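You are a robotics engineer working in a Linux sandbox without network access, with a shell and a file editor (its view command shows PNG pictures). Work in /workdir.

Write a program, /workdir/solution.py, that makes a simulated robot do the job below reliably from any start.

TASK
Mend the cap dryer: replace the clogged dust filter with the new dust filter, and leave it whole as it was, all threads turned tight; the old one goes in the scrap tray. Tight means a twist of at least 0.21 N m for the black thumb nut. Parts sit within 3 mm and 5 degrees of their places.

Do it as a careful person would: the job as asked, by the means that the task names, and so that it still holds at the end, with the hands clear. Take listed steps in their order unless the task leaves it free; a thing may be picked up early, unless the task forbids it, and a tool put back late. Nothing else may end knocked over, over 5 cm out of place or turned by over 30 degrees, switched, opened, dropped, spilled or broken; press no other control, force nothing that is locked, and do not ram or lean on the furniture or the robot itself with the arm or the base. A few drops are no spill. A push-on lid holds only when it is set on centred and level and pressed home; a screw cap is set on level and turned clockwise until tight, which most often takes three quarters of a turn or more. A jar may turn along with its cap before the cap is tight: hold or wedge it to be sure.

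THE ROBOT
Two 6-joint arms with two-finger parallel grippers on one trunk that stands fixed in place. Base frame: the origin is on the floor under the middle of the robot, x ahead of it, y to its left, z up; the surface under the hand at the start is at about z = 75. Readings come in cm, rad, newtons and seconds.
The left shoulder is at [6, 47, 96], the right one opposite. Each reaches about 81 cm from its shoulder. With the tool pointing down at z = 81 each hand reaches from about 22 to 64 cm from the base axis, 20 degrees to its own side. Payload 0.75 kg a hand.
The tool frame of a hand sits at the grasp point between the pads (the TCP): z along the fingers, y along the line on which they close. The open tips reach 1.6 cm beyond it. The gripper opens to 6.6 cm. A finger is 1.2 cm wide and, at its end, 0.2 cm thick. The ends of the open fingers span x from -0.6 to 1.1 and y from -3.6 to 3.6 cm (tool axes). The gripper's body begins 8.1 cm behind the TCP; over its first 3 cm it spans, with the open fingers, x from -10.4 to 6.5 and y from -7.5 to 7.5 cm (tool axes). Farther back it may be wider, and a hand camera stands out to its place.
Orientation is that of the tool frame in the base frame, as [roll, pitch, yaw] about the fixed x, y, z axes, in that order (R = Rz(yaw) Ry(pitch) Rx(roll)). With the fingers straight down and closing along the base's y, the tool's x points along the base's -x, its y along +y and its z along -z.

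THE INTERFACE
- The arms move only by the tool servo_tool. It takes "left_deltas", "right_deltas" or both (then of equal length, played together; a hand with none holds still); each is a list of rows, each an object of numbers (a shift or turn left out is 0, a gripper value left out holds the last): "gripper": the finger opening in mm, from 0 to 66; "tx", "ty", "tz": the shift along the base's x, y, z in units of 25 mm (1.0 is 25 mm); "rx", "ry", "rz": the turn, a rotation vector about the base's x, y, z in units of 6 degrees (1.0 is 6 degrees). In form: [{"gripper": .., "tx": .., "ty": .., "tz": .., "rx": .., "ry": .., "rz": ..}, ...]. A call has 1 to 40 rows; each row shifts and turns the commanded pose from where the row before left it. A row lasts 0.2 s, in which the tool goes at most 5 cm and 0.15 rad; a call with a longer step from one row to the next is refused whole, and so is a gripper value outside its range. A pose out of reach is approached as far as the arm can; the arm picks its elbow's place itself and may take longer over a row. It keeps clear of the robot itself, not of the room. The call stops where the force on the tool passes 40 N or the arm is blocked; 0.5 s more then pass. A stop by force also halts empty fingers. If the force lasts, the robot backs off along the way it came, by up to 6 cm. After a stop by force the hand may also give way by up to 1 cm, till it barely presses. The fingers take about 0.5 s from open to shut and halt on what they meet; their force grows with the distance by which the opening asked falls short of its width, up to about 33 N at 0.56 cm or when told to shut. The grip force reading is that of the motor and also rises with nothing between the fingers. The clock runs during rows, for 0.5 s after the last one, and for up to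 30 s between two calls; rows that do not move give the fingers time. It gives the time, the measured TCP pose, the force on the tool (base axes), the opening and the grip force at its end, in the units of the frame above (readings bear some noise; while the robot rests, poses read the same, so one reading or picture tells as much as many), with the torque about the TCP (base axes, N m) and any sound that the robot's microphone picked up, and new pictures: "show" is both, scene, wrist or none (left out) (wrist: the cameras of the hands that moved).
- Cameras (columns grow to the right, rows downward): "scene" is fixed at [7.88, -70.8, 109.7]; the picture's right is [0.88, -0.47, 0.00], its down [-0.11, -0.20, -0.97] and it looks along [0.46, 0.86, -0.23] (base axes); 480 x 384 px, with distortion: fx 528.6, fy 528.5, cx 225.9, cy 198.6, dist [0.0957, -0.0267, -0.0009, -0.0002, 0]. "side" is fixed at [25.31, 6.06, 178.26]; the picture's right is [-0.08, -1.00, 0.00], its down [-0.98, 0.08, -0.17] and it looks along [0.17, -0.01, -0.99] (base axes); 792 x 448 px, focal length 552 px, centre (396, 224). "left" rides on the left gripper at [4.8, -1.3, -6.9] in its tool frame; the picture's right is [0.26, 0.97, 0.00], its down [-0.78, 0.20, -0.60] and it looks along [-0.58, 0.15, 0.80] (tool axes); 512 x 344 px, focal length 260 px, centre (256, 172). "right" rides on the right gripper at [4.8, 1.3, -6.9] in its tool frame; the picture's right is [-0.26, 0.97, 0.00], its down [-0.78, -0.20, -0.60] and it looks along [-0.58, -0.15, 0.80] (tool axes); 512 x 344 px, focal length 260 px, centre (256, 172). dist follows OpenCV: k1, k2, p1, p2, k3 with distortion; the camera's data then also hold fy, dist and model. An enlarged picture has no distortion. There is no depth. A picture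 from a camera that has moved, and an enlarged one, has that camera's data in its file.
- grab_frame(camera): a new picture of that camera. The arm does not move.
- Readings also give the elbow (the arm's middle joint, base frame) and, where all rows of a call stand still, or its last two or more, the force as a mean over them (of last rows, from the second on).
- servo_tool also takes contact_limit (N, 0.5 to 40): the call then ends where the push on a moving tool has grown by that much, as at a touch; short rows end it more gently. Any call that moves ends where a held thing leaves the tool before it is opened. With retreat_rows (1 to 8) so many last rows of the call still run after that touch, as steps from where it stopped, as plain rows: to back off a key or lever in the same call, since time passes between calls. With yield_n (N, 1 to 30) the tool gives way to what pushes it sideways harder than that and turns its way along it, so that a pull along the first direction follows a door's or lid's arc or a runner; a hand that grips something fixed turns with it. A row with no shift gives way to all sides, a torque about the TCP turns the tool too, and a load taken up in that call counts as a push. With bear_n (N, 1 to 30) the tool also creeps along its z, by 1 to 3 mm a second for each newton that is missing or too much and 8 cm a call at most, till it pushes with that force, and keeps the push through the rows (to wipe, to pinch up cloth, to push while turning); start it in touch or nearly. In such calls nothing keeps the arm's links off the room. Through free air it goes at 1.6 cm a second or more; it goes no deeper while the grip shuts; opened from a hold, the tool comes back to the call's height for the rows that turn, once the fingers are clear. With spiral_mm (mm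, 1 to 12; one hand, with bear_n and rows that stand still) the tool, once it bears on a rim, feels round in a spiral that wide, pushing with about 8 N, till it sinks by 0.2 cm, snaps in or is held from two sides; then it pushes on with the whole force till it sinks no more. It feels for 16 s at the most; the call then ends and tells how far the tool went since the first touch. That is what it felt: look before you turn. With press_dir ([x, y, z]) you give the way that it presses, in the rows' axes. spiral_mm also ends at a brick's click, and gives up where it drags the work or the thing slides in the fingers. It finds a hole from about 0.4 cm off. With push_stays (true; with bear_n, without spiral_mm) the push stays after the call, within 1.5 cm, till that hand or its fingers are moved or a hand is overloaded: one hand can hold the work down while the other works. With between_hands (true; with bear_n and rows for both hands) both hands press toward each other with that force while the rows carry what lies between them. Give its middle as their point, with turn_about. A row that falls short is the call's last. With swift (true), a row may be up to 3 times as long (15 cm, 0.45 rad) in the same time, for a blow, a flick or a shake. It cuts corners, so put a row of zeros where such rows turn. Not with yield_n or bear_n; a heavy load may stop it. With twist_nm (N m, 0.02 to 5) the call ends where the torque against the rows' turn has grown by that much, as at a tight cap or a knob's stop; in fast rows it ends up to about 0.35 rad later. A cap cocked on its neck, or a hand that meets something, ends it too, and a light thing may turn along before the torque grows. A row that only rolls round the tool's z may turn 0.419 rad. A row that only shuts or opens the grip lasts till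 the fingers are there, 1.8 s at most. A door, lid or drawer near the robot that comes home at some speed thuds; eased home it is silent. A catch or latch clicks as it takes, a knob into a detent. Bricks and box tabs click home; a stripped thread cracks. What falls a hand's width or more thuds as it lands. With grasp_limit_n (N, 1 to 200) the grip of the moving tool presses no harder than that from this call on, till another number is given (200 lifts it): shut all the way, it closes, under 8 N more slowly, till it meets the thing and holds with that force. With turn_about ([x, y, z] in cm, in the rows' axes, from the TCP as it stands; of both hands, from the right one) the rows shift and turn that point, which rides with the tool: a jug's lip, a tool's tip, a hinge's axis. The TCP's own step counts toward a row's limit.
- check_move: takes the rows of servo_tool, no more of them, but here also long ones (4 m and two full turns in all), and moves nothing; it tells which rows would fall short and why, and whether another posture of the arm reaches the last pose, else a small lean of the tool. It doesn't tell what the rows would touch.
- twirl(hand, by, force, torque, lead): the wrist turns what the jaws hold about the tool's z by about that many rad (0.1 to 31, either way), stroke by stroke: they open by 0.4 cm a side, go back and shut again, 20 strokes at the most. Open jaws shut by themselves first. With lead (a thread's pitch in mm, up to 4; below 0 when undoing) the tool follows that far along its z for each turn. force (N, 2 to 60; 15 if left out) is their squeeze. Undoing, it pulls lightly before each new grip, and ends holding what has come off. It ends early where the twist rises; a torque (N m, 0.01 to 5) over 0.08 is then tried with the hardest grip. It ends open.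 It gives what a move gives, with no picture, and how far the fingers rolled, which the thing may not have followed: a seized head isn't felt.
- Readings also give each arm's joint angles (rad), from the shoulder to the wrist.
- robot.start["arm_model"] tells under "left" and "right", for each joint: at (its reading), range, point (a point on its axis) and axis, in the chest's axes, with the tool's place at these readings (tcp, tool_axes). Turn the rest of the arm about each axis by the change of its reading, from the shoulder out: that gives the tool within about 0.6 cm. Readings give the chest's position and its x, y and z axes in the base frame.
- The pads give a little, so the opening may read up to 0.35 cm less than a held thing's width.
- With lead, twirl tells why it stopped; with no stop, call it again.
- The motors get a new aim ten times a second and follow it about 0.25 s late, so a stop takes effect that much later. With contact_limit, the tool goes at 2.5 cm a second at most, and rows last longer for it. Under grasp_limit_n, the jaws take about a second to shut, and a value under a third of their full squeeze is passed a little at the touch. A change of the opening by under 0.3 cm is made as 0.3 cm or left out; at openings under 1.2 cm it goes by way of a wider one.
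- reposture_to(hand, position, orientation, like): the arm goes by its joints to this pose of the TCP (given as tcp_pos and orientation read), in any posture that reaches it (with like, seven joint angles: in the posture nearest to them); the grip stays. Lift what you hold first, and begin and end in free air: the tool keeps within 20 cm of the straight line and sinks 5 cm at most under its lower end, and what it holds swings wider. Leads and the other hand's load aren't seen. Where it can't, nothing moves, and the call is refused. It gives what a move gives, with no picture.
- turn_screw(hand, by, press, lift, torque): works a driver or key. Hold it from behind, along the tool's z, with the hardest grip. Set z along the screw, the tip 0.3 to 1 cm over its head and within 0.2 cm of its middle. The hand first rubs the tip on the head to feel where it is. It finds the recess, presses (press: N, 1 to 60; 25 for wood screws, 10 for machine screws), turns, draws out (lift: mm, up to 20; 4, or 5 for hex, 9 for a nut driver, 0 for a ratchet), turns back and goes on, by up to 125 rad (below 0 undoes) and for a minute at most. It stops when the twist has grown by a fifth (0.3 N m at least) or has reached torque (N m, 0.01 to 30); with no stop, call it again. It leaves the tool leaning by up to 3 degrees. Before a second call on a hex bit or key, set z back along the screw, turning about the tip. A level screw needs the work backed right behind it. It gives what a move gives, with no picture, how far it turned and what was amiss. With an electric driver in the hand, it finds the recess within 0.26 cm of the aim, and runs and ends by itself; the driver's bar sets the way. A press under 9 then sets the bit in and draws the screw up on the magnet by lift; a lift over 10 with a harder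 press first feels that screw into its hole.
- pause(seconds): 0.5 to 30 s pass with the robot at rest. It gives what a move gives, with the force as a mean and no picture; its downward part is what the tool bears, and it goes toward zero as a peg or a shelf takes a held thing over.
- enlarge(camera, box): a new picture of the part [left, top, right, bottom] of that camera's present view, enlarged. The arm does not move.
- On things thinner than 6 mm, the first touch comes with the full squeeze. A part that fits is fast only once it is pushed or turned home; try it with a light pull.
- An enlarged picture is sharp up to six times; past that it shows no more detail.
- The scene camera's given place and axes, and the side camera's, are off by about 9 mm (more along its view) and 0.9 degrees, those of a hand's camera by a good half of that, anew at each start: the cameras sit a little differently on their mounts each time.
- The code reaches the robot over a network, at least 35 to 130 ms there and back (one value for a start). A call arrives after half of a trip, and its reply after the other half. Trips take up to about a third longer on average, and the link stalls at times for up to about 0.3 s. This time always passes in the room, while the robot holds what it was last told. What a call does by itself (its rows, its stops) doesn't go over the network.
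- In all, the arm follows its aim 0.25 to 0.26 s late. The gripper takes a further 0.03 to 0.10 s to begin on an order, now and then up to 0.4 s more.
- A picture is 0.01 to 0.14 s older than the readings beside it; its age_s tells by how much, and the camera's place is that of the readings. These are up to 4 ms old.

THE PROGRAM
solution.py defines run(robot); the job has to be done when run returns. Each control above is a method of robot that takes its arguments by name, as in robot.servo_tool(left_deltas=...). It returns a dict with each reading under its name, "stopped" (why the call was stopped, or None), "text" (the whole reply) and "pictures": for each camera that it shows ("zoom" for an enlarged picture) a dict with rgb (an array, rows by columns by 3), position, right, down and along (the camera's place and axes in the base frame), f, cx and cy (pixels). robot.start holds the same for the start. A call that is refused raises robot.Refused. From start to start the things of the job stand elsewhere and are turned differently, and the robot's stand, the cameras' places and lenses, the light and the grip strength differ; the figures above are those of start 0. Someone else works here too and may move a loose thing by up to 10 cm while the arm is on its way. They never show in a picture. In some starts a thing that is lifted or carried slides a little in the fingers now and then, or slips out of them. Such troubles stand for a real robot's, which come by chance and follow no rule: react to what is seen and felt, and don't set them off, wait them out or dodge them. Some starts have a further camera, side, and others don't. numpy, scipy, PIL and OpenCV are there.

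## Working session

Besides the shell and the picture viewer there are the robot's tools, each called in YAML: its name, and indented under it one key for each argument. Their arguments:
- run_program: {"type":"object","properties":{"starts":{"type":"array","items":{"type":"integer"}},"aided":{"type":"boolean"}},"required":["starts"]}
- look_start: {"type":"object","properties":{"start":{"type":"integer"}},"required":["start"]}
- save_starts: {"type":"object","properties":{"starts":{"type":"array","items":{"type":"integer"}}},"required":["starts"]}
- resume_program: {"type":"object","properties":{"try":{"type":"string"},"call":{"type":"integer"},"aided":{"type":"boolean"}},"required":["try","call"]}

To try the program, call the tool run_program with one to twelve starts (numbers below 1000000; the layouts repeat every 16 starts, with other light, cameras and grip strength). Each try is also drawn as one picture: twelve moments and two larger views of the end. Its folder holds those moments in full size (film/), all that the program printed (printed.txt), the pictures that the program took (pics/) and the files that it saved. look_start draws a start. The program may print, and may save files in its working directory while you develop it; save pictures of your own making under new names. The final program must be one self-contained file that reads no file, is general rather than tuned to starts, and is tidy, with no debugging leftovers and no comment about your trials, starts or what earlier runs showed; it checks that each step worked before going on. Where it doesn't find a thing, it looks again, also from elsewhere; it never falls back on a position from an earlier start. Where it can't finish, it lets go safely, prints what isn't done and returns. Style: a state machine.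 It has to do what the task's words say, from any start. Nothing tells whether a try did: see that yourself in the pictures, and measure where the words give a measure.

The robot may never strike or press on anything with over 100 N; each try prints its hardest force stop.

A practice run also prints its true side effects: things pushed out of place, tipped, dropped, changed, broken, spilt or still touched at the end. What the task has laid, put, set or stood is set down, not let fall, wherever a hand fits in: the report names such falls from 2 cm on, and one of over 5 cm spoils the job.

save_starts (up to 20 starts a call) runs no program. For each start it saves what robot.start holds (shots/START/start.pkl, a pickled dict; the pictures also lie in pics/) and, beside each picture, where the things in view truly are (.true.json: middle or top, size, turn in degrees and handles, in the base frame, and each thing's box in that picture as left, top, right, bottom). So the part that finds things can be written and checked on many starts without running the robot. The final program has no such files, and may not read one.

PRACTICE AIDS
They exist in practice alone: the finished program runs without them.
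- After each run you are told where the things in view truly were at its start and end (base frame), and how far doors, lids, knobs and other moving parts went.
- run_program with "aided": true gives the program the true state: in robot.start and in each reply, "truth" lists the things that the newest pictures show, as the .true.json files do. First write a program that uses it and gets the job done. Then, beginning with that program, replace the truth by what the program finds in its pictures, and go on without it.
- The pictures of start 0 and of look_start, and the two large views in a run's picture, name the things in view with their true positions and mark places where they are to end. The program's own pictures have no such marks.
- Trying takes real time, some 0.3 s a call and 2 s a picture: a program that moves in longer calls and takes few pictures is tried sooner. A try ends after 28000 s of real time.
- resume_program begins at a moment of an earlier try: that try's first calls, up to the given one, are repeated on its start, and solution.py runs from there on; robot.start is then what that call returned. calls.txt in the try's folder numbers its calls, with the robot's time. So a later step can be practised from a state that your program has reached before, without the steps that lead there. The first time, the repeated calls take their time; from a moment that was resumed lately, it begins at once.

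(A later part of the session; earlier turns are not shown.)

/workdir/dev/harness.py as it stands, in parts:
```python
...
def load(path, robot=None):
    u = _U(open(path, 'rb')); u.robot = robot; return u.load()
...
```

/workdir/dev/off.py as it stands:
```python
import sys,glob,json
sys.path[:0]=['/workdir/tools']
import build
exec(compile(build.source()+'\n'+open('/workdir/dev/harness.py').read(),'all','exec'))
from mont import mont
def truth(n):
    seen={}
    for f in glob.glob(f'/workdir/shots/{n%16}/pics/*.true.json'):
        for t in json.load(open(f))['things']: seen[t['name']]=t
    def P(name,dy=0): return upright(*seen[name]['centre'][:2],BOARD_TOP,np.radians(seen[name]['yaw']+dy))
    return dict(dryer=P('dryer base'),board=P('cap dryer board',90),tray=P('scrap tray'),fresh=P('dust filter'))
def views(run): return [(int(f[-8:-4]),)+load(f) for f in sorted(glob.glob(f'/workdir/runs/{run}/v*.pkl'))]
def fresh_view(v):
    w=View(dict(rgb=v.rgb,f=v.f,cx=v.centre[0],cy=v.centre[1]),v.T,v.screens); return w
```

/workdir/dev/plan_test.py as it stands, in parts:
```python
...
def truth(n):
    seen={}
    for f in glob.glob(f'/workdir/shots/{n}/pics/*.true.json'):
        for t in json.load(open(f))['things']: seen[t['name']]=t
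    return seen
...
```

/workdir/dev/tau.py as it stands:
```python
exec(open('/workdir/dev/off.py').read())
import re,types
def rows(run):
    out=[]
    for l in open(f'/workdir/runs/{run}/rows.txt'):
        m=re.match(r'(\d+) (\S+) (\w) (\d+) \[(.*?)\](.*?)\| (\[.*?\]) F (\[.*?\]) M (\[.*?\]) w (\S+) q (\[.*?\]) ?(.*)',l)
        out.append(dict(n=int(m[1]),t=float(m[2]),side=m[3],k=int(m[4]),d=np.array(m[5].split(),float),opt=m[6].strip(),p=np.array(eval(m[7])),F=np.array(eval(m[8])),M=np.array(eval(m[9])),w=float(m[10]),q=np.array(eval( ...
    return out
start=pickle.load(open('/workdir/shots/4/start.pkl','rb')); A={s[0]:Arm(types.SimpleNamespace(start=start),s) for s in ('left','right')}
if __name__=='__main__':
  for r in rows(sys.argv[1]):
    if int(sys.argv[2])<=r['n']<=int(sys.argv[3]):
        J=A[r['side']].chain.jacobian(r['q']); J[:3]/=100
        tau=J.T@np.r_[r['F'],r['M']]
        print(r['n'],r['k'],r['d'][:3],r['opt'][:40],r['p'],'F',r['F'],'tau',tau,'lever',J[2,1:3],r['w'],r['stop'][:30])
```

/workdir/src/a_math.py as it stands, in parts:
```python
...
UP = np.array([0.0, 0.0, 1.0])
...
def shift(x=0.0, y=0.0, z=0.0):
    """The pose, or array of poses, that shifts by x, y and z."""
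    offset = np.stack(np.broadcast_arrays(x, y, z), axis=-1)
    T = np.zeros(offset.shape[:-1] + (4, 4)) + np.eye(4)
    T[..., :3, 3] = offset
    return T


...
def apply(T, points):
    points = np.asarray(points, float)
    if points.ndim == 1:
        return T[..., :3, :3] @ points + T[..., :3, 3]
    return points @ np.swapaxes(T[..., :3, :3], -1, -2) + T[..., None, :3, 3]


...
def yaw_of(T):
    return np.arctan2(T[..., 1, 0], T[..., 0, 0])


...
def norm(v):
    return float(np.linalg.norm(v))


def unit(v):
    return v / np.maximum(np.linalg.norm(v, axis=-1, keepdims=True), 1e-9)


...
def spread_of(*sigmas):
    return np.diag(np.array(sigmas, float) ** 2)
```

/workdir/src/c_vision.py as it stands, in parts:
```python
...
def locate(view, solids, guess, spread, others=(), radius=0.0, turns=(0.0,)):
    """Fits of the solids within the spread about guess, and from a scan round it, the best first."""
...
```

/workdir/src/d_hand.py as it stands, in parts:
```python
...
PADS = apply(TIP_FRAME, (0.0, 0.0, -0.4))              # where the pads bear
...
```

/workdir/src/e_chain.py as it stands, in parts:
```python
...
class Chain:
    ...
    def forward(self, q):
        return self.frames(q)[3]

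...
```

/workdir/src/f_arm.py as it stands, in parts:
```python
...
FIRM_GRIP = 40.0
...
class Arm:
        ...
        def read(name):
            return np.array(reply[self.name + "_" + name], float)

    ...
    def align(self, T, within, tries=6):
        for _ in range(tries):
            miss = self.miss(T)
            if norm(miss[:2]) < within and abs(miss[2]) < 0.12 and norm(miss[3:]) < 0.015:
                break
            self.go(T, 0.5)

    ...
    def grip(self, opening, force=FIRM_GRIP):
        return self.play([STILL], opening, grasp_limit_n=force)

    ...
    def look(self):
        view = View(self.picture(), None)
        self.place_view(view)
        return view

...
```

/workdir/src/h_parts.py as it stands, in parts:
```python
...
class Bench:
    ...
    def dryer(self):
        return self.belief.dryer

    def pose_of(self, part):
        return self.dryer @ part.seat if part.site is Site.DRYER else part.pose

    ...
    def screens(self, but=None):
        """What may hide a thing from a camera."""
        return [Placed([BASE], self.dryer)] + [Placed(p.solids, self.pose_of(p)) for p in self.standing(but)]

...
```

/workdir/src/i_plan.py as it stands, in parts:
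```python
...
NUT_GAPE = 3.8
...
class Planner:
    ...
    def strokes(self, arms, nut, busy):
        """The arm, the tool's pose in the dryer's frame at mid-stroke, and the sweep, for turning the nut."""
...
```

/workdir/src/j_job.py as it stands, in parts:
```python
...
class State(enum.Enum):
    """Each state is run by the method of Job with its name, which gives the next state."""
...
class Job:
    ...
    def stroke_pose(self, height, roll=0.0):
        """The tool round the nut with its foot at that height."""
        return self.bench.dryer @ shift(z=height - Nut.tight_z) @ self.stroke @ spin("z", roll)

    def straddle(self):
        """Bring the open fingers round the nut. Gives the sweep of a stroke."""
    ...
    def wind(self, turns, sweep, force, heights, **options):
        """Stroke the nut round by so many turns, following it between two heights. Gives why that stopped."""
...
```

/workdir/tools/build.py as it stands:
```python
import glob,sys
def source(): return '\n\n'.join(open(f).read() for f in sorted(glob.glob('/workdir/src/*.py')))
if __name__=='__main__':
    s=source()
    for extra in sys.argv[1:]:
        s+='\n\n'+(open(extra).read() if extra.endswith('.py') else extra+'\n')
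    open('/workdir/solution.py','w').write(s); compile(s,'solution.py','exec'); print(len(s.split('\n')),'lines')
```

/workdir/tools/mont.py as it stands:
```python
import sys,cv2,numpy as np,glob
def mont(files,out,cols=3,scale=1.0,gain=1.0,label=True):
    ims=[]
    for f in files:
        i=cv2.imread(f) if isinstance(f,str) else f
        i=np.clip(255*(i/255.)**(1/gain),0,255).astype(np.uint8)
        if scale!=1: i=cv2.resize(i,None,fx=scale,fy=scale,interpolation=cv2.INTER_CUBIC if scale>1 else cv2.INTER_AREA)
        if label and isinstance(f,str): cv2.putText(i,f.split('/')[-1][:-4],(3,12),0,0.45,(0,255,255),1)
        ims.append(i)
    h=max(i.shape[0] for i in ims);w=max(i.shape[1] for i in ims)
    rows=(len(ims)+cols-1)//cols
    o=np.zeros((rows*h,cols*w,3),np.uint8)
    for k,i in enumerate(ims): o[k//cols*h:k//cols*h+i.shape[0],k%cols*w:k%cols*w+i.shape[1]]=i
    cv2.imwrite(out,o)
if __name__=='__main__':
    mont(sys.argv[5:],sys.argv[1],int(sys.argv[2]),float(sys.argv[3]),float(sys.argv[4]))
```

```bash
cd /workdir; cat > dev/strk.py <<'E'
exec(open('/workdir/dev/tau.py').read().split("if __name__")[0])
run,k0,k1=sys.argv[1],int(sys.argv[2]),int(sys.argv[3])
v,job=load(f'/workdir/runs/{run}/v{k0:04d}.pkl'); a=job.arm; nut=job.bench.pose_of(job.part)
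for r in rows(run):
    if k0<r['n']<=k1:
        T=a.chain.forward(r['q']+a.offsets); T[:3,3]+=r['p']-a.chain.forward(r['q'])[:3,3]
        mid=job.bench.dryer@job.stroke
        P=apply(T,(0,0,PADS[2])); e=P-nut[:3,3]
        ax=np.array([unit(mid[:3,0]*(1,1,0)),unit(mid[:3,1]*(1,1,0)),UP])
        print(r['n'],r['k'],r['opt'][:32],'axis pt - nut (mid x,y,z)',ax@e,'roll %.2f'%yaw_of(inv(mid)@T),'F',r['F'],r['w'],r['stop'][:18])
E
python3 dev/strk.py 030_start3 78 116; python3 dev/strk.py 030_start3 159 174; python3 dev/strk.py 030_start3 204 218;  python3 dev/strk.py 030_start4 133 151
```

```text
79 2  axis pt - nut (mid x,y,z) [0.31 0.35 2.62] roll -0.00 F [1.5 1.2 4.2] 3.81 
80 2  axis pt - nut (mid x,y,z) [ 0.06 -0.01  2.41] roll -0.00 F [-0.7 -0.4  1.7] 3.81 
81 3 {'contact_limit': 20} axis pt - nut (mid x,y,z) [ 0.05 -0.05  1.26] roll -0.00 F [0.5 1.4 4.9] 3.81 
82 1  axis pt - nut (mid x,y,z) [-0.03  0.04  0.95] roll -0.00 F [1.  0.8 3.4] 3.81 
83 3  axis pt - nut (mid x,y,z) [-0.04  0.07  0.86] roll 0.20 F [ 1.5  0.9 -1.6] 3.81 
84 18 38.0 {'grasp_limit_n': 40.0} axis pt - nut (mid x,y,z) [-0.08  0.01  0.88] roll 0.20 F [ 0.5 -1.  -0.7] 3.81 
85 1  axis pt - nut (mid x,y,z) [-0.11 -0.02  0.9 ] roll 0.20 F [ 0.3  0.2 -2.6] 3.81 
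86 18 38.0 {'grasp_limit_n': 40.0} axis pt - nut (mid x,y,z) [-0.15 -0.08  0.94] roll 0.20 F [-2.1 -1.4 -2.5] 3.77 
87 6  axis pt - nut (mid x,y,z) [-0.14 -0.15  0.91] roll 0.73 F [-1.6 -1.1 -1.7] 3.77 
88 36 38.0 {'grasp_limit_n': 8.0} axis pt - nut (mid x,y,z) [-0.01  0.02  0.9 ] roll 0.74 F [ 5.5  4.5 -1.5] 3.81 
89 1  axis pt - nut (mid x,y,z) [ 0.09 -0.08  0.95] roll 0.73 F [ 0.4  2.2 -3.5] 3.81 
90 36 38.0 {'grasp_limit_n': 8.0} axis pt - nut (mid x,y,z) [0.09 0.04 1.02] roll 0.73 F [ 6.4  5.6 -1.5] 3.74 
91 1  axis pt - nut (mid x,y,z) [ 0.15 -0.04  1.01] roll 0.73 F [ 6.9  6.4 -2. ] 3.74 
92 36 38.0 {'grasp_limit_n': 8.0} axis pt - nut (mid x,y,z) [-0.01  0.05  1.1 ] roll 0.73 F [ 6.1  4.5 -1.9] 3.81 
93 1  axis pt - nut (mid x,y,z) [-0.05  0.05  1.09] roll 0.74 F [ 5.5  3.3 -3.6] 3.81 
94 36 38.0 {'grasp_limit_n': 8.0} axis pt - nut (mid x,y,z) [-0.11  0.03  1.22] roll 0.74 F [ 5.2  3.8 -0.5] 3.77 
95 1  axis pt - nut (mid x,y,z) [0.   0.06 1.19] roll 0.74 F [ 6.1  6.1 -1.5] 3.77 
96 36 38.0 {'grasp_limit_n': 8.0} axis pt - nut (mid x,y,z) [0.03 0.07 1.17] roll 0.73 F [ 6.3  3.5 -2. ] 3.77 
97 1  axis pt - nut (mid x,y,z) [0.02 0.06 1.17] roll 0.73 F [ 4.9  4.1 -4.1] 3.77 
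98 36 38.0 {'grasp_limit_n': 8.0} axis pt - nut (mid x,y,z) [0.02 0.04 1.35] roll 0.74 F [ 3.9  3.4 -0.4] 3.77 
99 1  axis pt - nut (mid x,y,z) [ 0.06 -0.01  1.34] roll 0.74 F [ 3.3  3.9 -1.7] 3.77 
100 36 38.0 {'grasp_limit_n': 8.0} axis pt - nut (mid x,y,z) [-0.08  0.01  1.38] roll 0.73 F [4.3 3.4 0.1] 3.81 
101 1  axis pt - nut (mid x,y,z) [-0.08 -0.01  1.37] roll 0.74 F [ 4.9  3.7 -0.2] 3.81 
102 36 38.0 {'grasp_limit_n': 8.0} axis pt - nut (mid x,y,z) [-0.01  0.06  1.4 ] roll 0.73 F [3.9 3.7 1.2] 3.81 
103 1  axis pt - nut (mid x,y,z) [-0.01  0.06  1.4 ] roll 0.73 F [ 2.9  1.9 -1.2] 3.81 
104 36 38.0 {'grasp_limit_n': 8.0} axis pt - nut (mid x,y,z) [0.01 0.06 1.44] roll 0.73 F [3.4 2.9 0.1] 3.81 
105 1  axis pt - nut (mid x,y,z) [0.01 0.06 1.43] roll 0.73 F [ 2.5  2.7 -0.5] 3.81 
106 36 38.0 {'grasp_limit_n': 8.0} axis pt - nut (mid x,y,z) [0.01 0.   1.48] roll 0.74 F [ 1.   0.7 -0.3] 3.81 
107 1  axis pt - nut (mid x,y,z) [ 0.01 -0.01  1.48] roll 0.74 F [ 3.5  3.2 -0.2] 3.81 
108 36 38.0 {'grasp_limit_n': 8.0} axis pt - nut (mid x,y,z) [-0.04 -0.05  1.48] roll 0.74 F [ 2.8  1.8 -0.5] 3.81 
109 1  axis pt - nut (mid x,y,z) [-0.    0.01  1.48] roll 0.73 F [ 5.1  4.7 -0.3] 3.81 
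110 36 38.0 {'grasp_limit_n': 8.0} axis pt - nut (mid x,y,z) [ 0.04 -0.01  1.48] roll 0.73 F [6.1 4.8 0. ] 3.77 
111 1  axis pt - nut (mid x,y,z) [ 0.03 -0.01  1.48] roll 0.73 F [ 6.   4.5 -0.1] 3.77 
112 36 38.0 {'grasp_limit_n': 8.0} axis pt - nut (mid x,y,z) [0.02 0.02 1.56] roll 0.73 F [ 4.8  4.1 -0.2] 3.77 
113 1  axis pt - nut (mid x,y,z) [ 0.05 -0.01  1.56] roll 0.73 F [2.7 2.4 0.2] 3.77 
114 36 38.0 {'grasp_limit_n': 8.0} axis pt - nut (mid x,y,z) [0.07 0.01 1.6 ] roll 0.74 F [3.7 3.4 0.2] 3.77 
115 8  axis pt - nut (mid x,y,z) [ 0.08 -0.2   1.61] roll 0.00 F [ 0.2  0.4 -1.8] 3.77 
116 4 {'contact_limit': 20} axis pt - nut (mid x,y,z) [-0.07 -0.16  2.8 ] roll -0.00 F [ 0.3  0.2 -5.9] 3.77 
160 2  axis pt - nut (mid x,y,z) [-0.   -0.01  2.18] roll -0.00 F [ 0.1 -0.8  3.4] 3.81 
161 1  axis pt - nut (mid x,y,z) [-0.09  0.16  2.08] roll 0.00 F [-2.1  2.7 -0.7] 3.81 
162 2 {'contact_limit': 20} axis pt - nut (mid x,y,z) [-0.03  0.04  1.1 ] roll 0.00 F [ 1.3 -2.1  2.6] 3.81 
163 3  axis pt - nut (mid x,y,z) [-0.11  0.32  0.92] roll 0.20 F [-8.8 12.9 -0.6] 3.81 
164 18 38.0 {'grasp_limit_n': 40.0} axis pt - nut (mid x,y,z) [-0.07  0.21  1.02] roll 0.20 F [-4.9  5.6  1.1] 3.81 
165 1  axis pt - nut (mid x,y,z) [-0.11  0.04  1.02] roll 0.20 F [-0.7  0.5  1.2] 3.81 
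166 18 38.0 {'grasp_limit_n': 40.0} axis pt - nut (mid x,y,z) [-0.02 -0.05  1.05] roll 0.20 F [-5.3  6.6 -0.1] 3.81 
167 6  axis pt - nut (mid x,y,z) [0.13 0.1  1.1 ] roll 0.73 F [-8.4 10.6  0.1] 3.81 
168 36 38.0 {'grasp_limit_n': 8.0} axis pt - nut (mid x,y,z) [ 0.38 -0.09  1.49] roll -0.72 F [ 3.  -3.5  0. ] 0.0 stopped in row 30 
169 1 38.0 {'grasp_limit_n': 40.0} axis pt - nut (mid x,y,z) [ 0.37 -0.1   1.48] roll -0.72 F [ 2.8 -3.3 -0.1] 3.81 
170 14  axis pt - nut (mid x,y,z) [-0.15  0.18  1.42] roll 0.67 F [-2.4  2.2  2.5] 3.96 
171 36 38.0 {'grasp_limit_n': 8.0} axis pt - nut (mid x,y,z) [0.42 0.3  1.42] roll -0.00 F [ 8.  -8.7  1.8] 0.0 stopped in row 16 
172 1 38.0 {'grasp_limit_n': 40.0} axis pt - nut (mid x,y,z) [0.65 0.56 1.42] roll 0.00 F [-0.1 -2.4  0.2] 3.81 
173 2  axis pt - nut (mid x,y,z) [-0.02  0.11  1.24] roll 0.00 F [ 12.3 -16.   -2.7] 3.81 
174 4 {'contact_limit': 20} axis pt - nut (mid x,y,z) [-0.01  0.13  2.78] roll 0.00 F [-0.7 -0.1 -5.3] 3.81 
205 2  axis pt - nut (mid x,y,z) [-0.12  0.14  1.98] roll 0.01 F [-9.8 12.6  0.1] 3.81 
206 1  axis pt - nut (mid x,y,z) [-0.02  0.09  2.05] roll 0.00 F [-2.   2.  -4.7] 3.81 
207 2 {'contact_limit': 20} axis pt - nut (mid x,y,z) [-0.06  0.01  1.22] roll -0.00 F [-6.7  9.6  0.1] 3.81 
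208 1  axis pt - nut (mid x,y,z) [-0.07  0.05  1.  ] roll -0.00 F [-7.1  9.5  0.6] 3.81 
209 8  axis pt - nut (mid x,y,z) [0.22 0.16 1.22] roll 0.74 F [-3.7  6.1 -0.8] 3.81 
210 36 38.0 {'grasp_limit_n': 8.0} axis pt - nut (mid x,y,z) [0.59 0.45 0.69] roll 0.73 F [ 0.6 -4.1 -1.9] 3.77 
211 2  axis pt - nut (mid x,y,z) [-0.09  0.01  0.18] roll 0.73 F [ 10.4 -14.   -2.5] 3.77 
212 36 38.0 {'grasp_limit_n': 8.0} axis pt - nut (mid x,y,z) [-0.06 -0.32  1.23] roll -0.72 F [-0.4  1.5  0.4] 0.0 stopped in row 30 
213 1 38.0 {'grasp_limit_n': 40.0} axis pt - nut (mid x,y,z) [-0.08 -0.35  1.22] roll -0.72 F [ 2.7 -2.8  0.7] 3.81 
214 14  axis pt - nut (mid x,y,z) [0.08 0.04 1.  ] roll 0.66 F [-2.1  2.6  1.1] 3.96 
215 36 38.0 {'grasp_limit_n': 8.0} axis pt - nut (mid x,y,z) [0.48 0.29 1.29] roll -0.63 F [ 0.8 -0.7  0.3] 0.07 stopped in row 29 
216 1 38.0 {'grasp_limit_n': 40.0} axis pt - nut (mid x,y,z) [1.33 0.89 1.28] roll -0.61 F [  8.2 -13.8   2.3] 3.74 
217 7  axis pt - nut (mid x,y,z) [-0.63 -0.35  0.71] roll -0.01 F [ 11.5 -15.2  -3.2] 3.77 
218 4 {'contact_limit': 20} axis pt - nut (mid x,y,z) [-0.15  0.06  2.2 ] roll 0.00 F [ 1.1 -1.3 -5.4] 3.77 
134 2  axis pt - nut (mid x,y,z) [ 0.03 -0.07  2.22] roll 0.00 F [ 0.9 -3.1  3.8] 3.76 
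135 3 {'contact_limit': 20} axis pt - nut (mid x,y,z) [0.02 0.04 1.17] roll 0.00 F [-0.5 -0.1  3.3] 3.76 
136 1  axis pt - nut (mid x,y,z) [0.1  0.01 0.74] roll -0.00 F [-4.3  9.8  0.5] 3.76 
137 1  axis pt - nut (mid x,y,z) [-0.05  0.11  1.04] roll 0.00 F [ 4.3 -9.2 -1.7] 3.76 
138 1  axis pt - nut (mid x,y,z) [-0.1   0.13  1.05] roll 0.00 F [ 4.8 -9.3 -1.8] 3.76 
139 6  axis pt - nut (mid x,y,z) [ 0.17 -0.21  0.45] roll 0.52 F [ 0.8 -2.3 -2.9] 3.76 
140 30 38.0 {'grasp_limit_n': 8.0} axis pt - nut (mid x,y,z) [ 0.14 -0.08  0.63] roll 0.52 F [  6.5 -11.8  -0.9] 3.83 
141 1  axis pt - nut (mid x,y,z) [0.16 0.01 0.8 ] roll 0.52 F [-4.4  7.3 -3.2] 3.83 
142 30 38.0 {'grasp_limit_n': 8.0} axis pt - nut (mid x,y,z) [0.14 0.03 0.36] roll 0.52 F [  7.3 -15.6  -2.8] 3.83 
143 1  axis pt - nut (mid x,y,z) [0.1  0.04 0.32] roll 0.53 F [  8.5 -16.1  -2.5] 3.83 
144 30 38.0 {'grasp_limit_n': 8.0} axis pt - nut (mid x,y,z) [-0.06  0.11  0.67] roll 0.53 F [ 3.  -6.9 -1.6] 3.8 
145 1  axis pt - nut (mid x,y,z) [-0.01  0.12  0.65] roll 0.53 F [  8.2 -15.7  -1.4] 3.8 
146 30 38.0 {'grasp_limit_n': 8.0} axis pt - nut (mid x,y,z) [0.17 0.38 0.78] roll 0.51 F [ 5.1 -7.5 -1.6] 3.83 
147 1  axis pt - nut (mid x,y,z) [0.17 0.38 0.78] roll 0.52 F [ 2.1 -1.  -2.1] 3.83 
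148 30 38.0 {'grasp_limit_n': 8.0} axis pt - nut (mid x,y,z) [0.44 0.27 1.04] roll -0.35 F [ 2.6 -4.3  1. ] 1.06 stopped in row 5 (
149 1 38.0 {'grasp_limit_n': 40.0} axis pt - nut (mid x,y,z) [ 0.26 -0.48  1.03] roll -0.33 F [-2.  -0.2  1.7] 3.76 
150 4  axis pt - nut (mid x,y,z) [0.26 0.27 0.78] roll -0.01 F [-4.6  7.6  2.9] 3.8 
151 4 {'contact_limit': 20} axis pt - nut (mid x,y,z) [0.09 0.05 2.13] roll 0.00 F [ 2.2 -3.9 -3.7] 3.8 
```

```bash
cd /workdir; rm -f v/m.png; python3 tools/mont.py v/m.png 3 0.7 1 runs/030_start3/o0{039,066,078,159,179,187,204,295,321}.jpg
```

```text
(no output)
```

View /workdir/v/m.png

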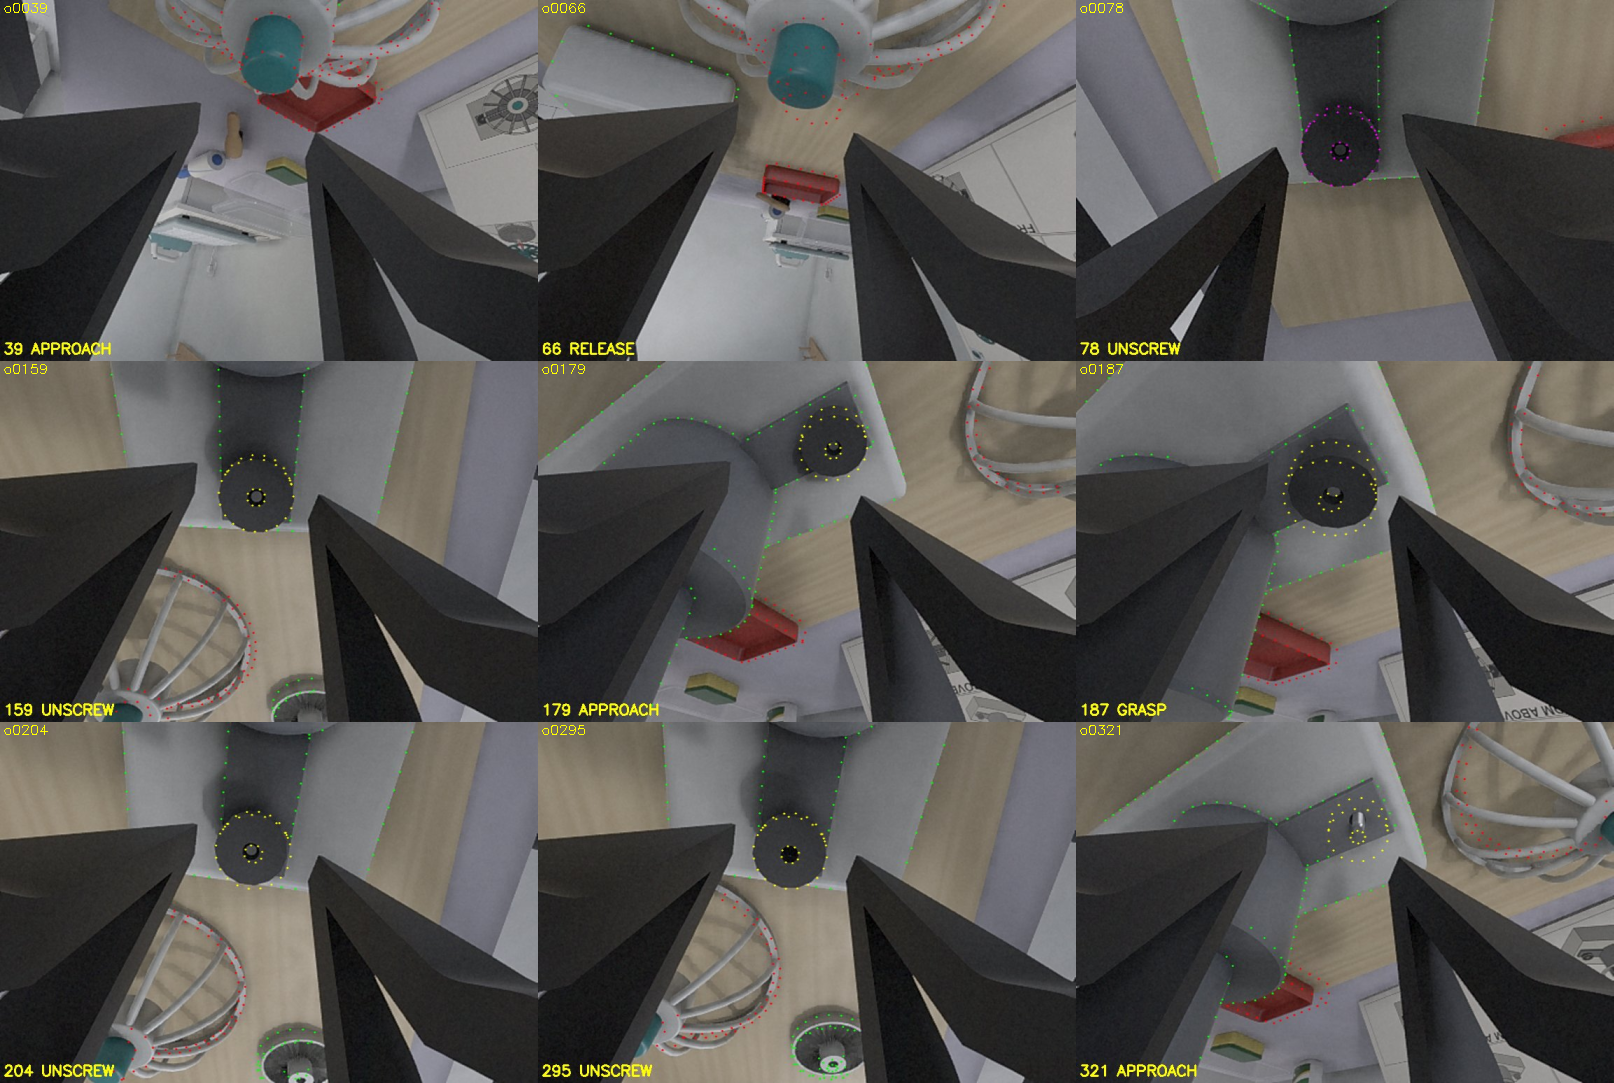

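```bash
cd /workdir; cat > dev/exp2.py <<'E'
def nut_seen(j):
    a,nut=j.arm,j.part; v=a.look()
    f=locate(v,nut.solids,j.bench.pose_of(nut),spread_of(.3,.3,.2,.01,.01,.01),j.bench.screens(nut),1.2)[0]
    return f
def trial(j,rec,offset,height,sweep,force,n,recentre=1):
    a,nut=j.arm,j.part
    print('TRIAL offset',offset,'height',height,'sweep',sweep,'force',force)
    for i in range(n):
        f=nut_seen(j); mid=j.bench.dryer@j.stroke
        ax=np.array([unit(mid[:3,0]*(1,1,0)),unit(mid[:3,1]*(1,1,0)),UP])
        j.belief.dryer=shift(*(f.T-j.bench.pose_of(nut))[:2,3])@j.belief.dryer
        before=ax@(f.T[:3,3]-apply(a.T,(0,0,PADS[2])))
        G=shift(*(-offset*ax[0]))@j.stroke_pose(f.T[2,3]-j.bench.dryer[2,3]+height-1.0,sweep/2)
        a.align(G,0.08,3)
        after=ax@(f.T[:3,3]-apply(a.T,(0,0,PADS[2])))
        st=a.strokes(recentre,-sweep,NUT_GAPE,force)
        if st: a.grip(NUT_GAPE)
        t=rec.truth['black thumb nut']; t=min(t,key=lambda x:norm(np.array(x['centre'])-f.T[:3,3]))
        print('  nut %.2f'%f.share,'abs',ax@f.T[:3,3],'rel found',before,'rel set',after,'truth',t['centre'],t['yaw'],st or '')
def PATCH(j,rec):
    j.straddle(); 
    j.wind(0.35,-0.4,FIRM_GRIP,(6.0,6.0))
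    for t in TRIALS: trial(j,rec,*t)
    j.state=State.END
E
python3 tools/build.py dev/harness.py dev/exp2.py "RESUME='/workdir/runs/030_start3/s0152.pkl'" "TRIALS=[(0,1.0,1.47,8,7),(0.2,1.0,1.47,8,7),(0,0.7,1.47,8,7)]"
```

```text
1929 lines
```

resume_program:
  try: "030_start3"
  call: 152
  aided: true

```text
start 3: the program ran to its end; ended at 458 s after 16 calls; force stops 1, the hardest at 47 N; side effects: dryer base is still touched; picture: runs/031_start3/film.png
truly, at the start (base frame, cm): dryer base middle [36.7, -8.9, 81.5], turned -98.0 degrees; dust filter middle [36.0, 21.9, 77.0], turned 78.0 degrees; air hood middle [36.7, -8.9, 88.0], turned -98.0 degrees; dome cage middle [36.7, -8.9, 93.1], turned -98.0 degrees; black thumb nut middle [37.8, -0.8, 82.5], turned -98.0 degrees; black thumb nut middle [35.5, -17.0, 82.5], turned -98.0 degrees; dryer scrap top [53.5, -27.2, 76.2], turned -89.0 degrees; cap dryer board middle [43.1, -2.8, 75.4], turned -89.0 degrees; scrap tray middle [53.5, -27.2, 77.0], turned -89.0 degrees; cap brush middle [50.9, -47.8, 76.6], turned -62.0 degrees; cap dryer leaflet middle [76.0, 1.5, 88.3], turned -84.0 degrees
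truly, at the end (base frame, cm): dryer base middle [36.5, -9.1, 81.5], turned -100.0 degrees; dust filter middle [36.2, 22.0, 77.0], turned 78.0 degrees; air hood middle [36.5, -9.1, 88.0], turned -100.0 degrees; dome cage middle [48.2, 12.5, 79.7], turned -119.0 degrees; black thumb nut middle [38.0, -1.0, 82.5], turned -100.0 degrees; black thumb nut middle [36.4, -25.9, 76.5], turned -79.0 degrees; dryer scrap top [53.7, -27.1, 76.2], turned -89.0 degrees; cap dryer board middle [43.3, -2.8, 75.4], turned -89.0 degrees; scrap tray middle [53.7, -27.1, 77.0], turned -89.0 degrees; cap brush middle [50.9, -47.8, 76.6], turned -62.0 degrees; box lid middle [56.3, 45.8, 85.0], turned -88.0 degrees; baseball cap middle [59.4, 45.5, 82.4], its own corners [[46.5, 53.4, 78.8], [46.5, 39.1, 77.7], [67.3, 38.0, 81.0], [67.0, 51.6, 83.2]], 71% lying open; baseball cap middle [57.2, 46.4, 79.9], its own corners [[42.3, 53.0, 76.5], [43.3, 38.0, 76.3], [64.3, 38.8, 76.5], [70.0, 55.7, 81.2]], 68% lying open; baseball cap middle [56.9, 46.4, 79.6], its own corners [[43.3, 53.6, 75.6], [43.9, 38.2, 75.6], [64.7, 40.3, 76.4], [64.8, 53.9, 76.6]], 70% lying open; storage box middle [56.3, 45.8, 80.0], turned -88.0 degrees; cap dryer leaflet middle [76.0, 1.5, 88.3], turned -84.0 degrees
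truly, parts that move: lint roller roll turns from 0 (shut) to 360 (open) degrees: 0 at the start, 0 to 0 on the way, 0 at the end
    raise Trouble(stopped)
<run_path>.Trouble: stopped in row 8 (right hand): the force on the tool passed its limit at 47 N (the readings are from after the stop); the commanded pose is now the measured one
```

```bash
cd /workdir; grep -v "nut_seen" runs/031_start3/log.txt | cut -c1-200
```

```text
    strokes right lean 14 sweep 1.47
    156 find_loose 0.96/48 [ 0.19 -0.11 -0.09] [0. 0. 0.] at [ 36.32 -26.34  75.71] tilt 0.0 0.3s
    159 find_loose 0.96/49 [ 0.   -0.03 -0.08] [-0.2 -0.  -0. ] at [ 36.33 -26.37  75.72] tilt 0.2 0.2s
TRIAL offset 0 height 1.0 sweep 1.47 force 8
    ! call 168 stopped in row 8 (right hand): the force on the tool passed its limit at 47 N (the readings are from after the stop); the commanded pose is now the measured one []
Traceback (most recent call last):
  File "solution.py", line 1891, in run
    if PATCH: PATCH(job, rec)
              ~~~~~^^^^^^^^^^
  File "solution.py", line 1921, in PATCH
    for t in TRIALS: trial(j,rec,*t)
                     ~~~~~^^^^^^^^^^
  File "solution.py", line 1912, in trial
    a.align(G,0.08,3)
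    ~~~~~~~^^^^^^^^^^
  File "solution.py", line 759, in align
    self.go(T, 0.5)
    ~~~~~~~^^^^^^^^
  File "solution.py", line 748, in go
    raise Trouble(stopped)
<run_path>.Trouble: stopped in row 8 (right hand): the force on the tool passed its limit at 47 N (the readings are from after the stop); the commanded pose is now the measured one
```

```bash
cd /workdir; sed -i 's/    j.straddle(); /    j.choose(); j.straddle()/' dev/exp2.py; python3 tools/build.py dev/harness.py dev/exp2.py "RESUME='/workdir/runs/030_start3/s0152.pkl'" "TRIALS=[(0,1.0,1.47,8,7),(0.2,1.0,1.47,8,7),(0,0.7,1.47,8,7)]"
```

```text
1929 lines
```

resume_program:
  try: "030_start3"
  call: 152
  aided: true

```text
start 3: the program ran to its end; ended at 617 s after 123 calls; force stops 0; side effects: none; picture: runs/032_start3/film.png
truly, at the start (base frame, cm): dryer base middle [36.7, -8.9, 81.5], turned -98.0 degrees; dust filter middle [36.0, 21.9, 77.0], turned 78.0 degrees; air hood middle [36.7, -8.9, 88.0], turned -98.0 degrees; dome cage middle [36.7, -8.9, 93.1], turned -98.0 degrees; black thumb nut middle [37.8, -0.8, 82.5], turned -98.0 degrees; black thumb nut middle [35.5, -17.0, 82.5], turned -98.0 degrees; dryer scrap top [53.5, -27.2, 76.2], turned -89.0 degrees; cap dryer board middle [43.1, -2.8, 75.4], turned -89.0 degrees; scrap tray middle [53.5, -27.2, 77.0], turned -89.0 degrees; cap brush middle [50.9, -47.8, 76.6], turned -62.0 degrees; cap dryer leaflet middle [76.0, 1.5, 88.3], turned -84.0 degrees
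truly, at the end (base frame, cm): dryer base middle [35.7, -7.7, 81.5], turned -92.0 degrees; dust filter middle [36.0, 22.0, 77.0], turned 78.0 degrees; air hood middle [35.7, -7.8, 88.0], turned -93.0 degrees; dome cage middle [48.0, 12.6, 79.7], turned -119.0 degrees; black thumb nut middle [36.0, 0.5, 83.0], turned -101.0 degrees; black thumb nut middle [36.2, -25.9, 76.5], turned -79.0 degrees; dryer scrap top [53.6, -27.1, 76.2], turned -89.0 degrees; cap dryer board middle [43.1, -2.8, 75.4], turned -89.0 degrees; scrap tray middle [53.6, -27.1, 77.0], turned -89.0 degrees; cap dryer leaflet middle [76.0, 1.5, 88.3], turned -84.0 degrees; cap brush middle [50.9, -47.8, 76.6], turned -62.0 degrees
truly, parts that move: lint roller roll turns from 0 (shut) to 360 (open) degrees: 0 at the start, 0 to 0 on the way, 0 at the end
    272 nut_seen 0.85/77 [-0.17  0.11  0.44] [ 0. -0. -0.] at [36.21  0.05 82.27] tilt 0.0 0.4s
  nut 0.85 abs [-13.72 -33.62  82.27] rel found [-0.12  0.19 -0.83] rel set [ 0.04  0.02 -0.71] truth [36.0, 0.5, 83.0] -101.0
```

```bash
cd /workdir; grep -v "nut_seen" runs/032_start3/log.txt | cut -c1-200
```

```text
    strokes left lean 11 sweep 1.47
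    156 sight ok 0.93/115 tool rel [ 0.05  0.15 -0.  ] [-0.3  0.2  0.2] dryer [36.61 -9.51 75.83] 80.0 off [-0.5 -0.6  1.   3.2 -2.5 -1.7]
    159 sight ok 0.93/123 tool rel [0.   0.01 0.01] [-0.1  0.1 -0. ] dryer [36.64 -9.55 75.83] 80.0 off [-0.5 -0.6  1.   3.2 -2.6 -1.8]
TRIAL offset 0 height 1.0 sweep 1.47 force 8
  nut 0.81 abs [-13.02 -35.87  81.89] rel found [-0.03 -0.04 -0.95] rel set [-0.06  0.02 -1.01] truth [37.8, -1.0, 82.6] 108.0 
  nut 0.80 abs [-13.03 -35.87  81.89] rel found [-0.03  0.06 -0.75] rel set [-0.14 -0.09 -0.94] truth [37.6, -0.8, 82.6] 175.0 
  nut 0.68 abs [-13.12 -35.55  81.9 ] rel found [-0.24  0.21 -0.78] rel set [-0.   -0.05 -1.01] truth [37.5, -0.7, 82.6] -96.0 
  nut 0.73 abs [-13.14 -35.51  81.94] rel found [-0.04 -0.05 -0.79] rel set [ 0.    0.05 -1.03] truth [37.6, -0.7, 82.6] -24.0 
  nut 0.76 abs [-13.18 -35.53  81.92] rel found [-0.13  0.19 -1.25] rel set [-0.02  0.02 -1.08] truth [37.6, -0.7, 82.6] 41.0 
  nut 0.76 abs [-13.19 -35.51  81.98] rel found [ 0.07 -0.03 -0.9 ] rel set [ 0.07 -0.03 -0.9 ] truth [37.5, -0.7, 82.7] 130.0 
  nut 0.75 abs [-13.21 -35.51  81.98] rel found [ 0.08 -0.03 -0.65] rel set [-0.02  0.1  -1.17] truth [37.5, -0.7, 82.7] -145.0 
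TRIAL offset 0.2 height 1.0 sweep 1.47 force 8
  nut 0.74 abs [-13.21 -35.47  82.01] rel found [-0.11 -0.27 -0.72] rel set [ 0.33  0.01 -0.97] truth [37.5, -0.6, 82.7] -62.0 
  nut 0.84 abs [-13.26 -35.39  82.04] rel found [ 0.2  -0.07 -0.75] rel set [ 0.14 -0.03 -0.99] truth [37.4, -0.5, 82.7] 4.0 
  nut 0.82 abs [-13.32 -35.35  82.04] rel found [ 0.02  0.11 -1.15] rel set [ 0.16 -0.04 -0.98] truth [37.2, -0.4, 82.7] 86.0 
  nut 0.86 abs [-13.4  -35.07  82.06] rel found [ 0.1   0.34 -0.96] rel set [ 0.15  0.03 -1.12] truth [37.1, -0.3, 82.8] 177.0 
  nut 0.84 abs [-13.45 -34.95  82.07] rel found [ 0.06 -0.   -1.1 ] rel set [ 0.34 -0.04 -0.95] truth [37.1, -0.2, 82.8] -99.0 
  nut 0.78 abs [-13.46 -34.89  82.1 ] rel found [ 0.   -0.04 -0.52] rel set [ 0.26  0.   -1.13] truth [37.1, -0.2, 82.8] -15.0 
  nut 0.76 abs [-13.49 -34.87  82.12] rel found [ 0.1  -0.11 -0.73] rel set [ 0.32  0.07 -0.95] truth [37.0, -0.1, 82.8] 60.0 
TRIAL offset 0 height 0.7 sweep 1.47 force 8
  nut 0.87 abs [-13.54 -34.78  82.14] rel found [ 0.08  0.07 -0.94] rel set [-0.01 -0.01 -0.65] truth [36.8, 0.0, 82.9] 130.0 
  nut 0.81 abs [-13.6  -34.5   82.19] rel found [-0.5  -0.12 -0.45] rel set [ 0.05 -0.09 -0.87] truth [36.7, 0.1, 82.9] -143.0 
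  nut 0.79 abs [-13.61 -34.46  82.2 ] rel found [-0.22 -0.28 -0.69] rel set [-0.03 -0.01 -0.6 ] truth [36.3, 0.3, 82.9] -57.0 
  nut 0.84 abs [-13.67 -33.96  82.21] rel found [-0.18  0.11 -0.52] rel set [-0.02 -0.05 -0.68] truth [36.1, 0.4, 82.9] 25.0 
  nut 0.82 abs [-13.69 -33.77  82.23] rel found [ 0.04  0.15 -0.72] rel set [ 0.08  0.03 -0.99] truth [36.2, 0.4, 82.9] 100.0 
  nut 0.87 abs [-13.67 -33.82  82.26] rel found [-0.03  0.04 -0.55] rel set [-0.04 -0.   -0.81] truth [36.0, 0.4, 83.0] 174.0 
  nut 0.85 abs [-13.72 -33.62  82.27] rel found [-0.12  0.19 -0.83] rel set [ 0.04  0.02 -0.71] truth [36.0, 0.5, 83.0] -101.0 
```

```bash
cd /workdir; ls; wc -l src/*.py dev/*.py tools/*.py; ls runs | tail -8
```

```text
dev
pics
runs
shots
solution.py
src
src_old
start0
tools
v
   106 src/a_math.py
   165 src/b_solids.py
   236 src/c_vision.py
    76 src/d_hand.py
    66 src/e_chain.py
   154 src/f_arm.py
    72 src/g_belief.py
   130 src/h_parts.py
   235 src/i_plan.py
   512 src/j_job.py
     7 dev/err0.py
    40 dev/exp1.py
    24 dev/exp2.py
    80 dev/fing0.py
    16 dev/geo0.py
   124 dev/harness.py
    15 dev/hdr.py
    40 dev/lib0.py
     8 dev/load.py
    14 dev/off.py
    30 dev/parfit.py
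    54 dev/plan_test.py
    40 dev/rec.py
    10 dev/strk.py
    17 dev/t1.py
    22 dev/t2.py
    15 dev/tau.py
     7 tools/build.py
    22 tools/joints.py
    16 tools/mont.py
     9 tools/plot.py
     8 tools/summ.py
     5 tools/trace.py
  2375 total
027_start3
027_start4
028_start4
029_start4
030_start3
030_start4
031_start3
032_start3
```

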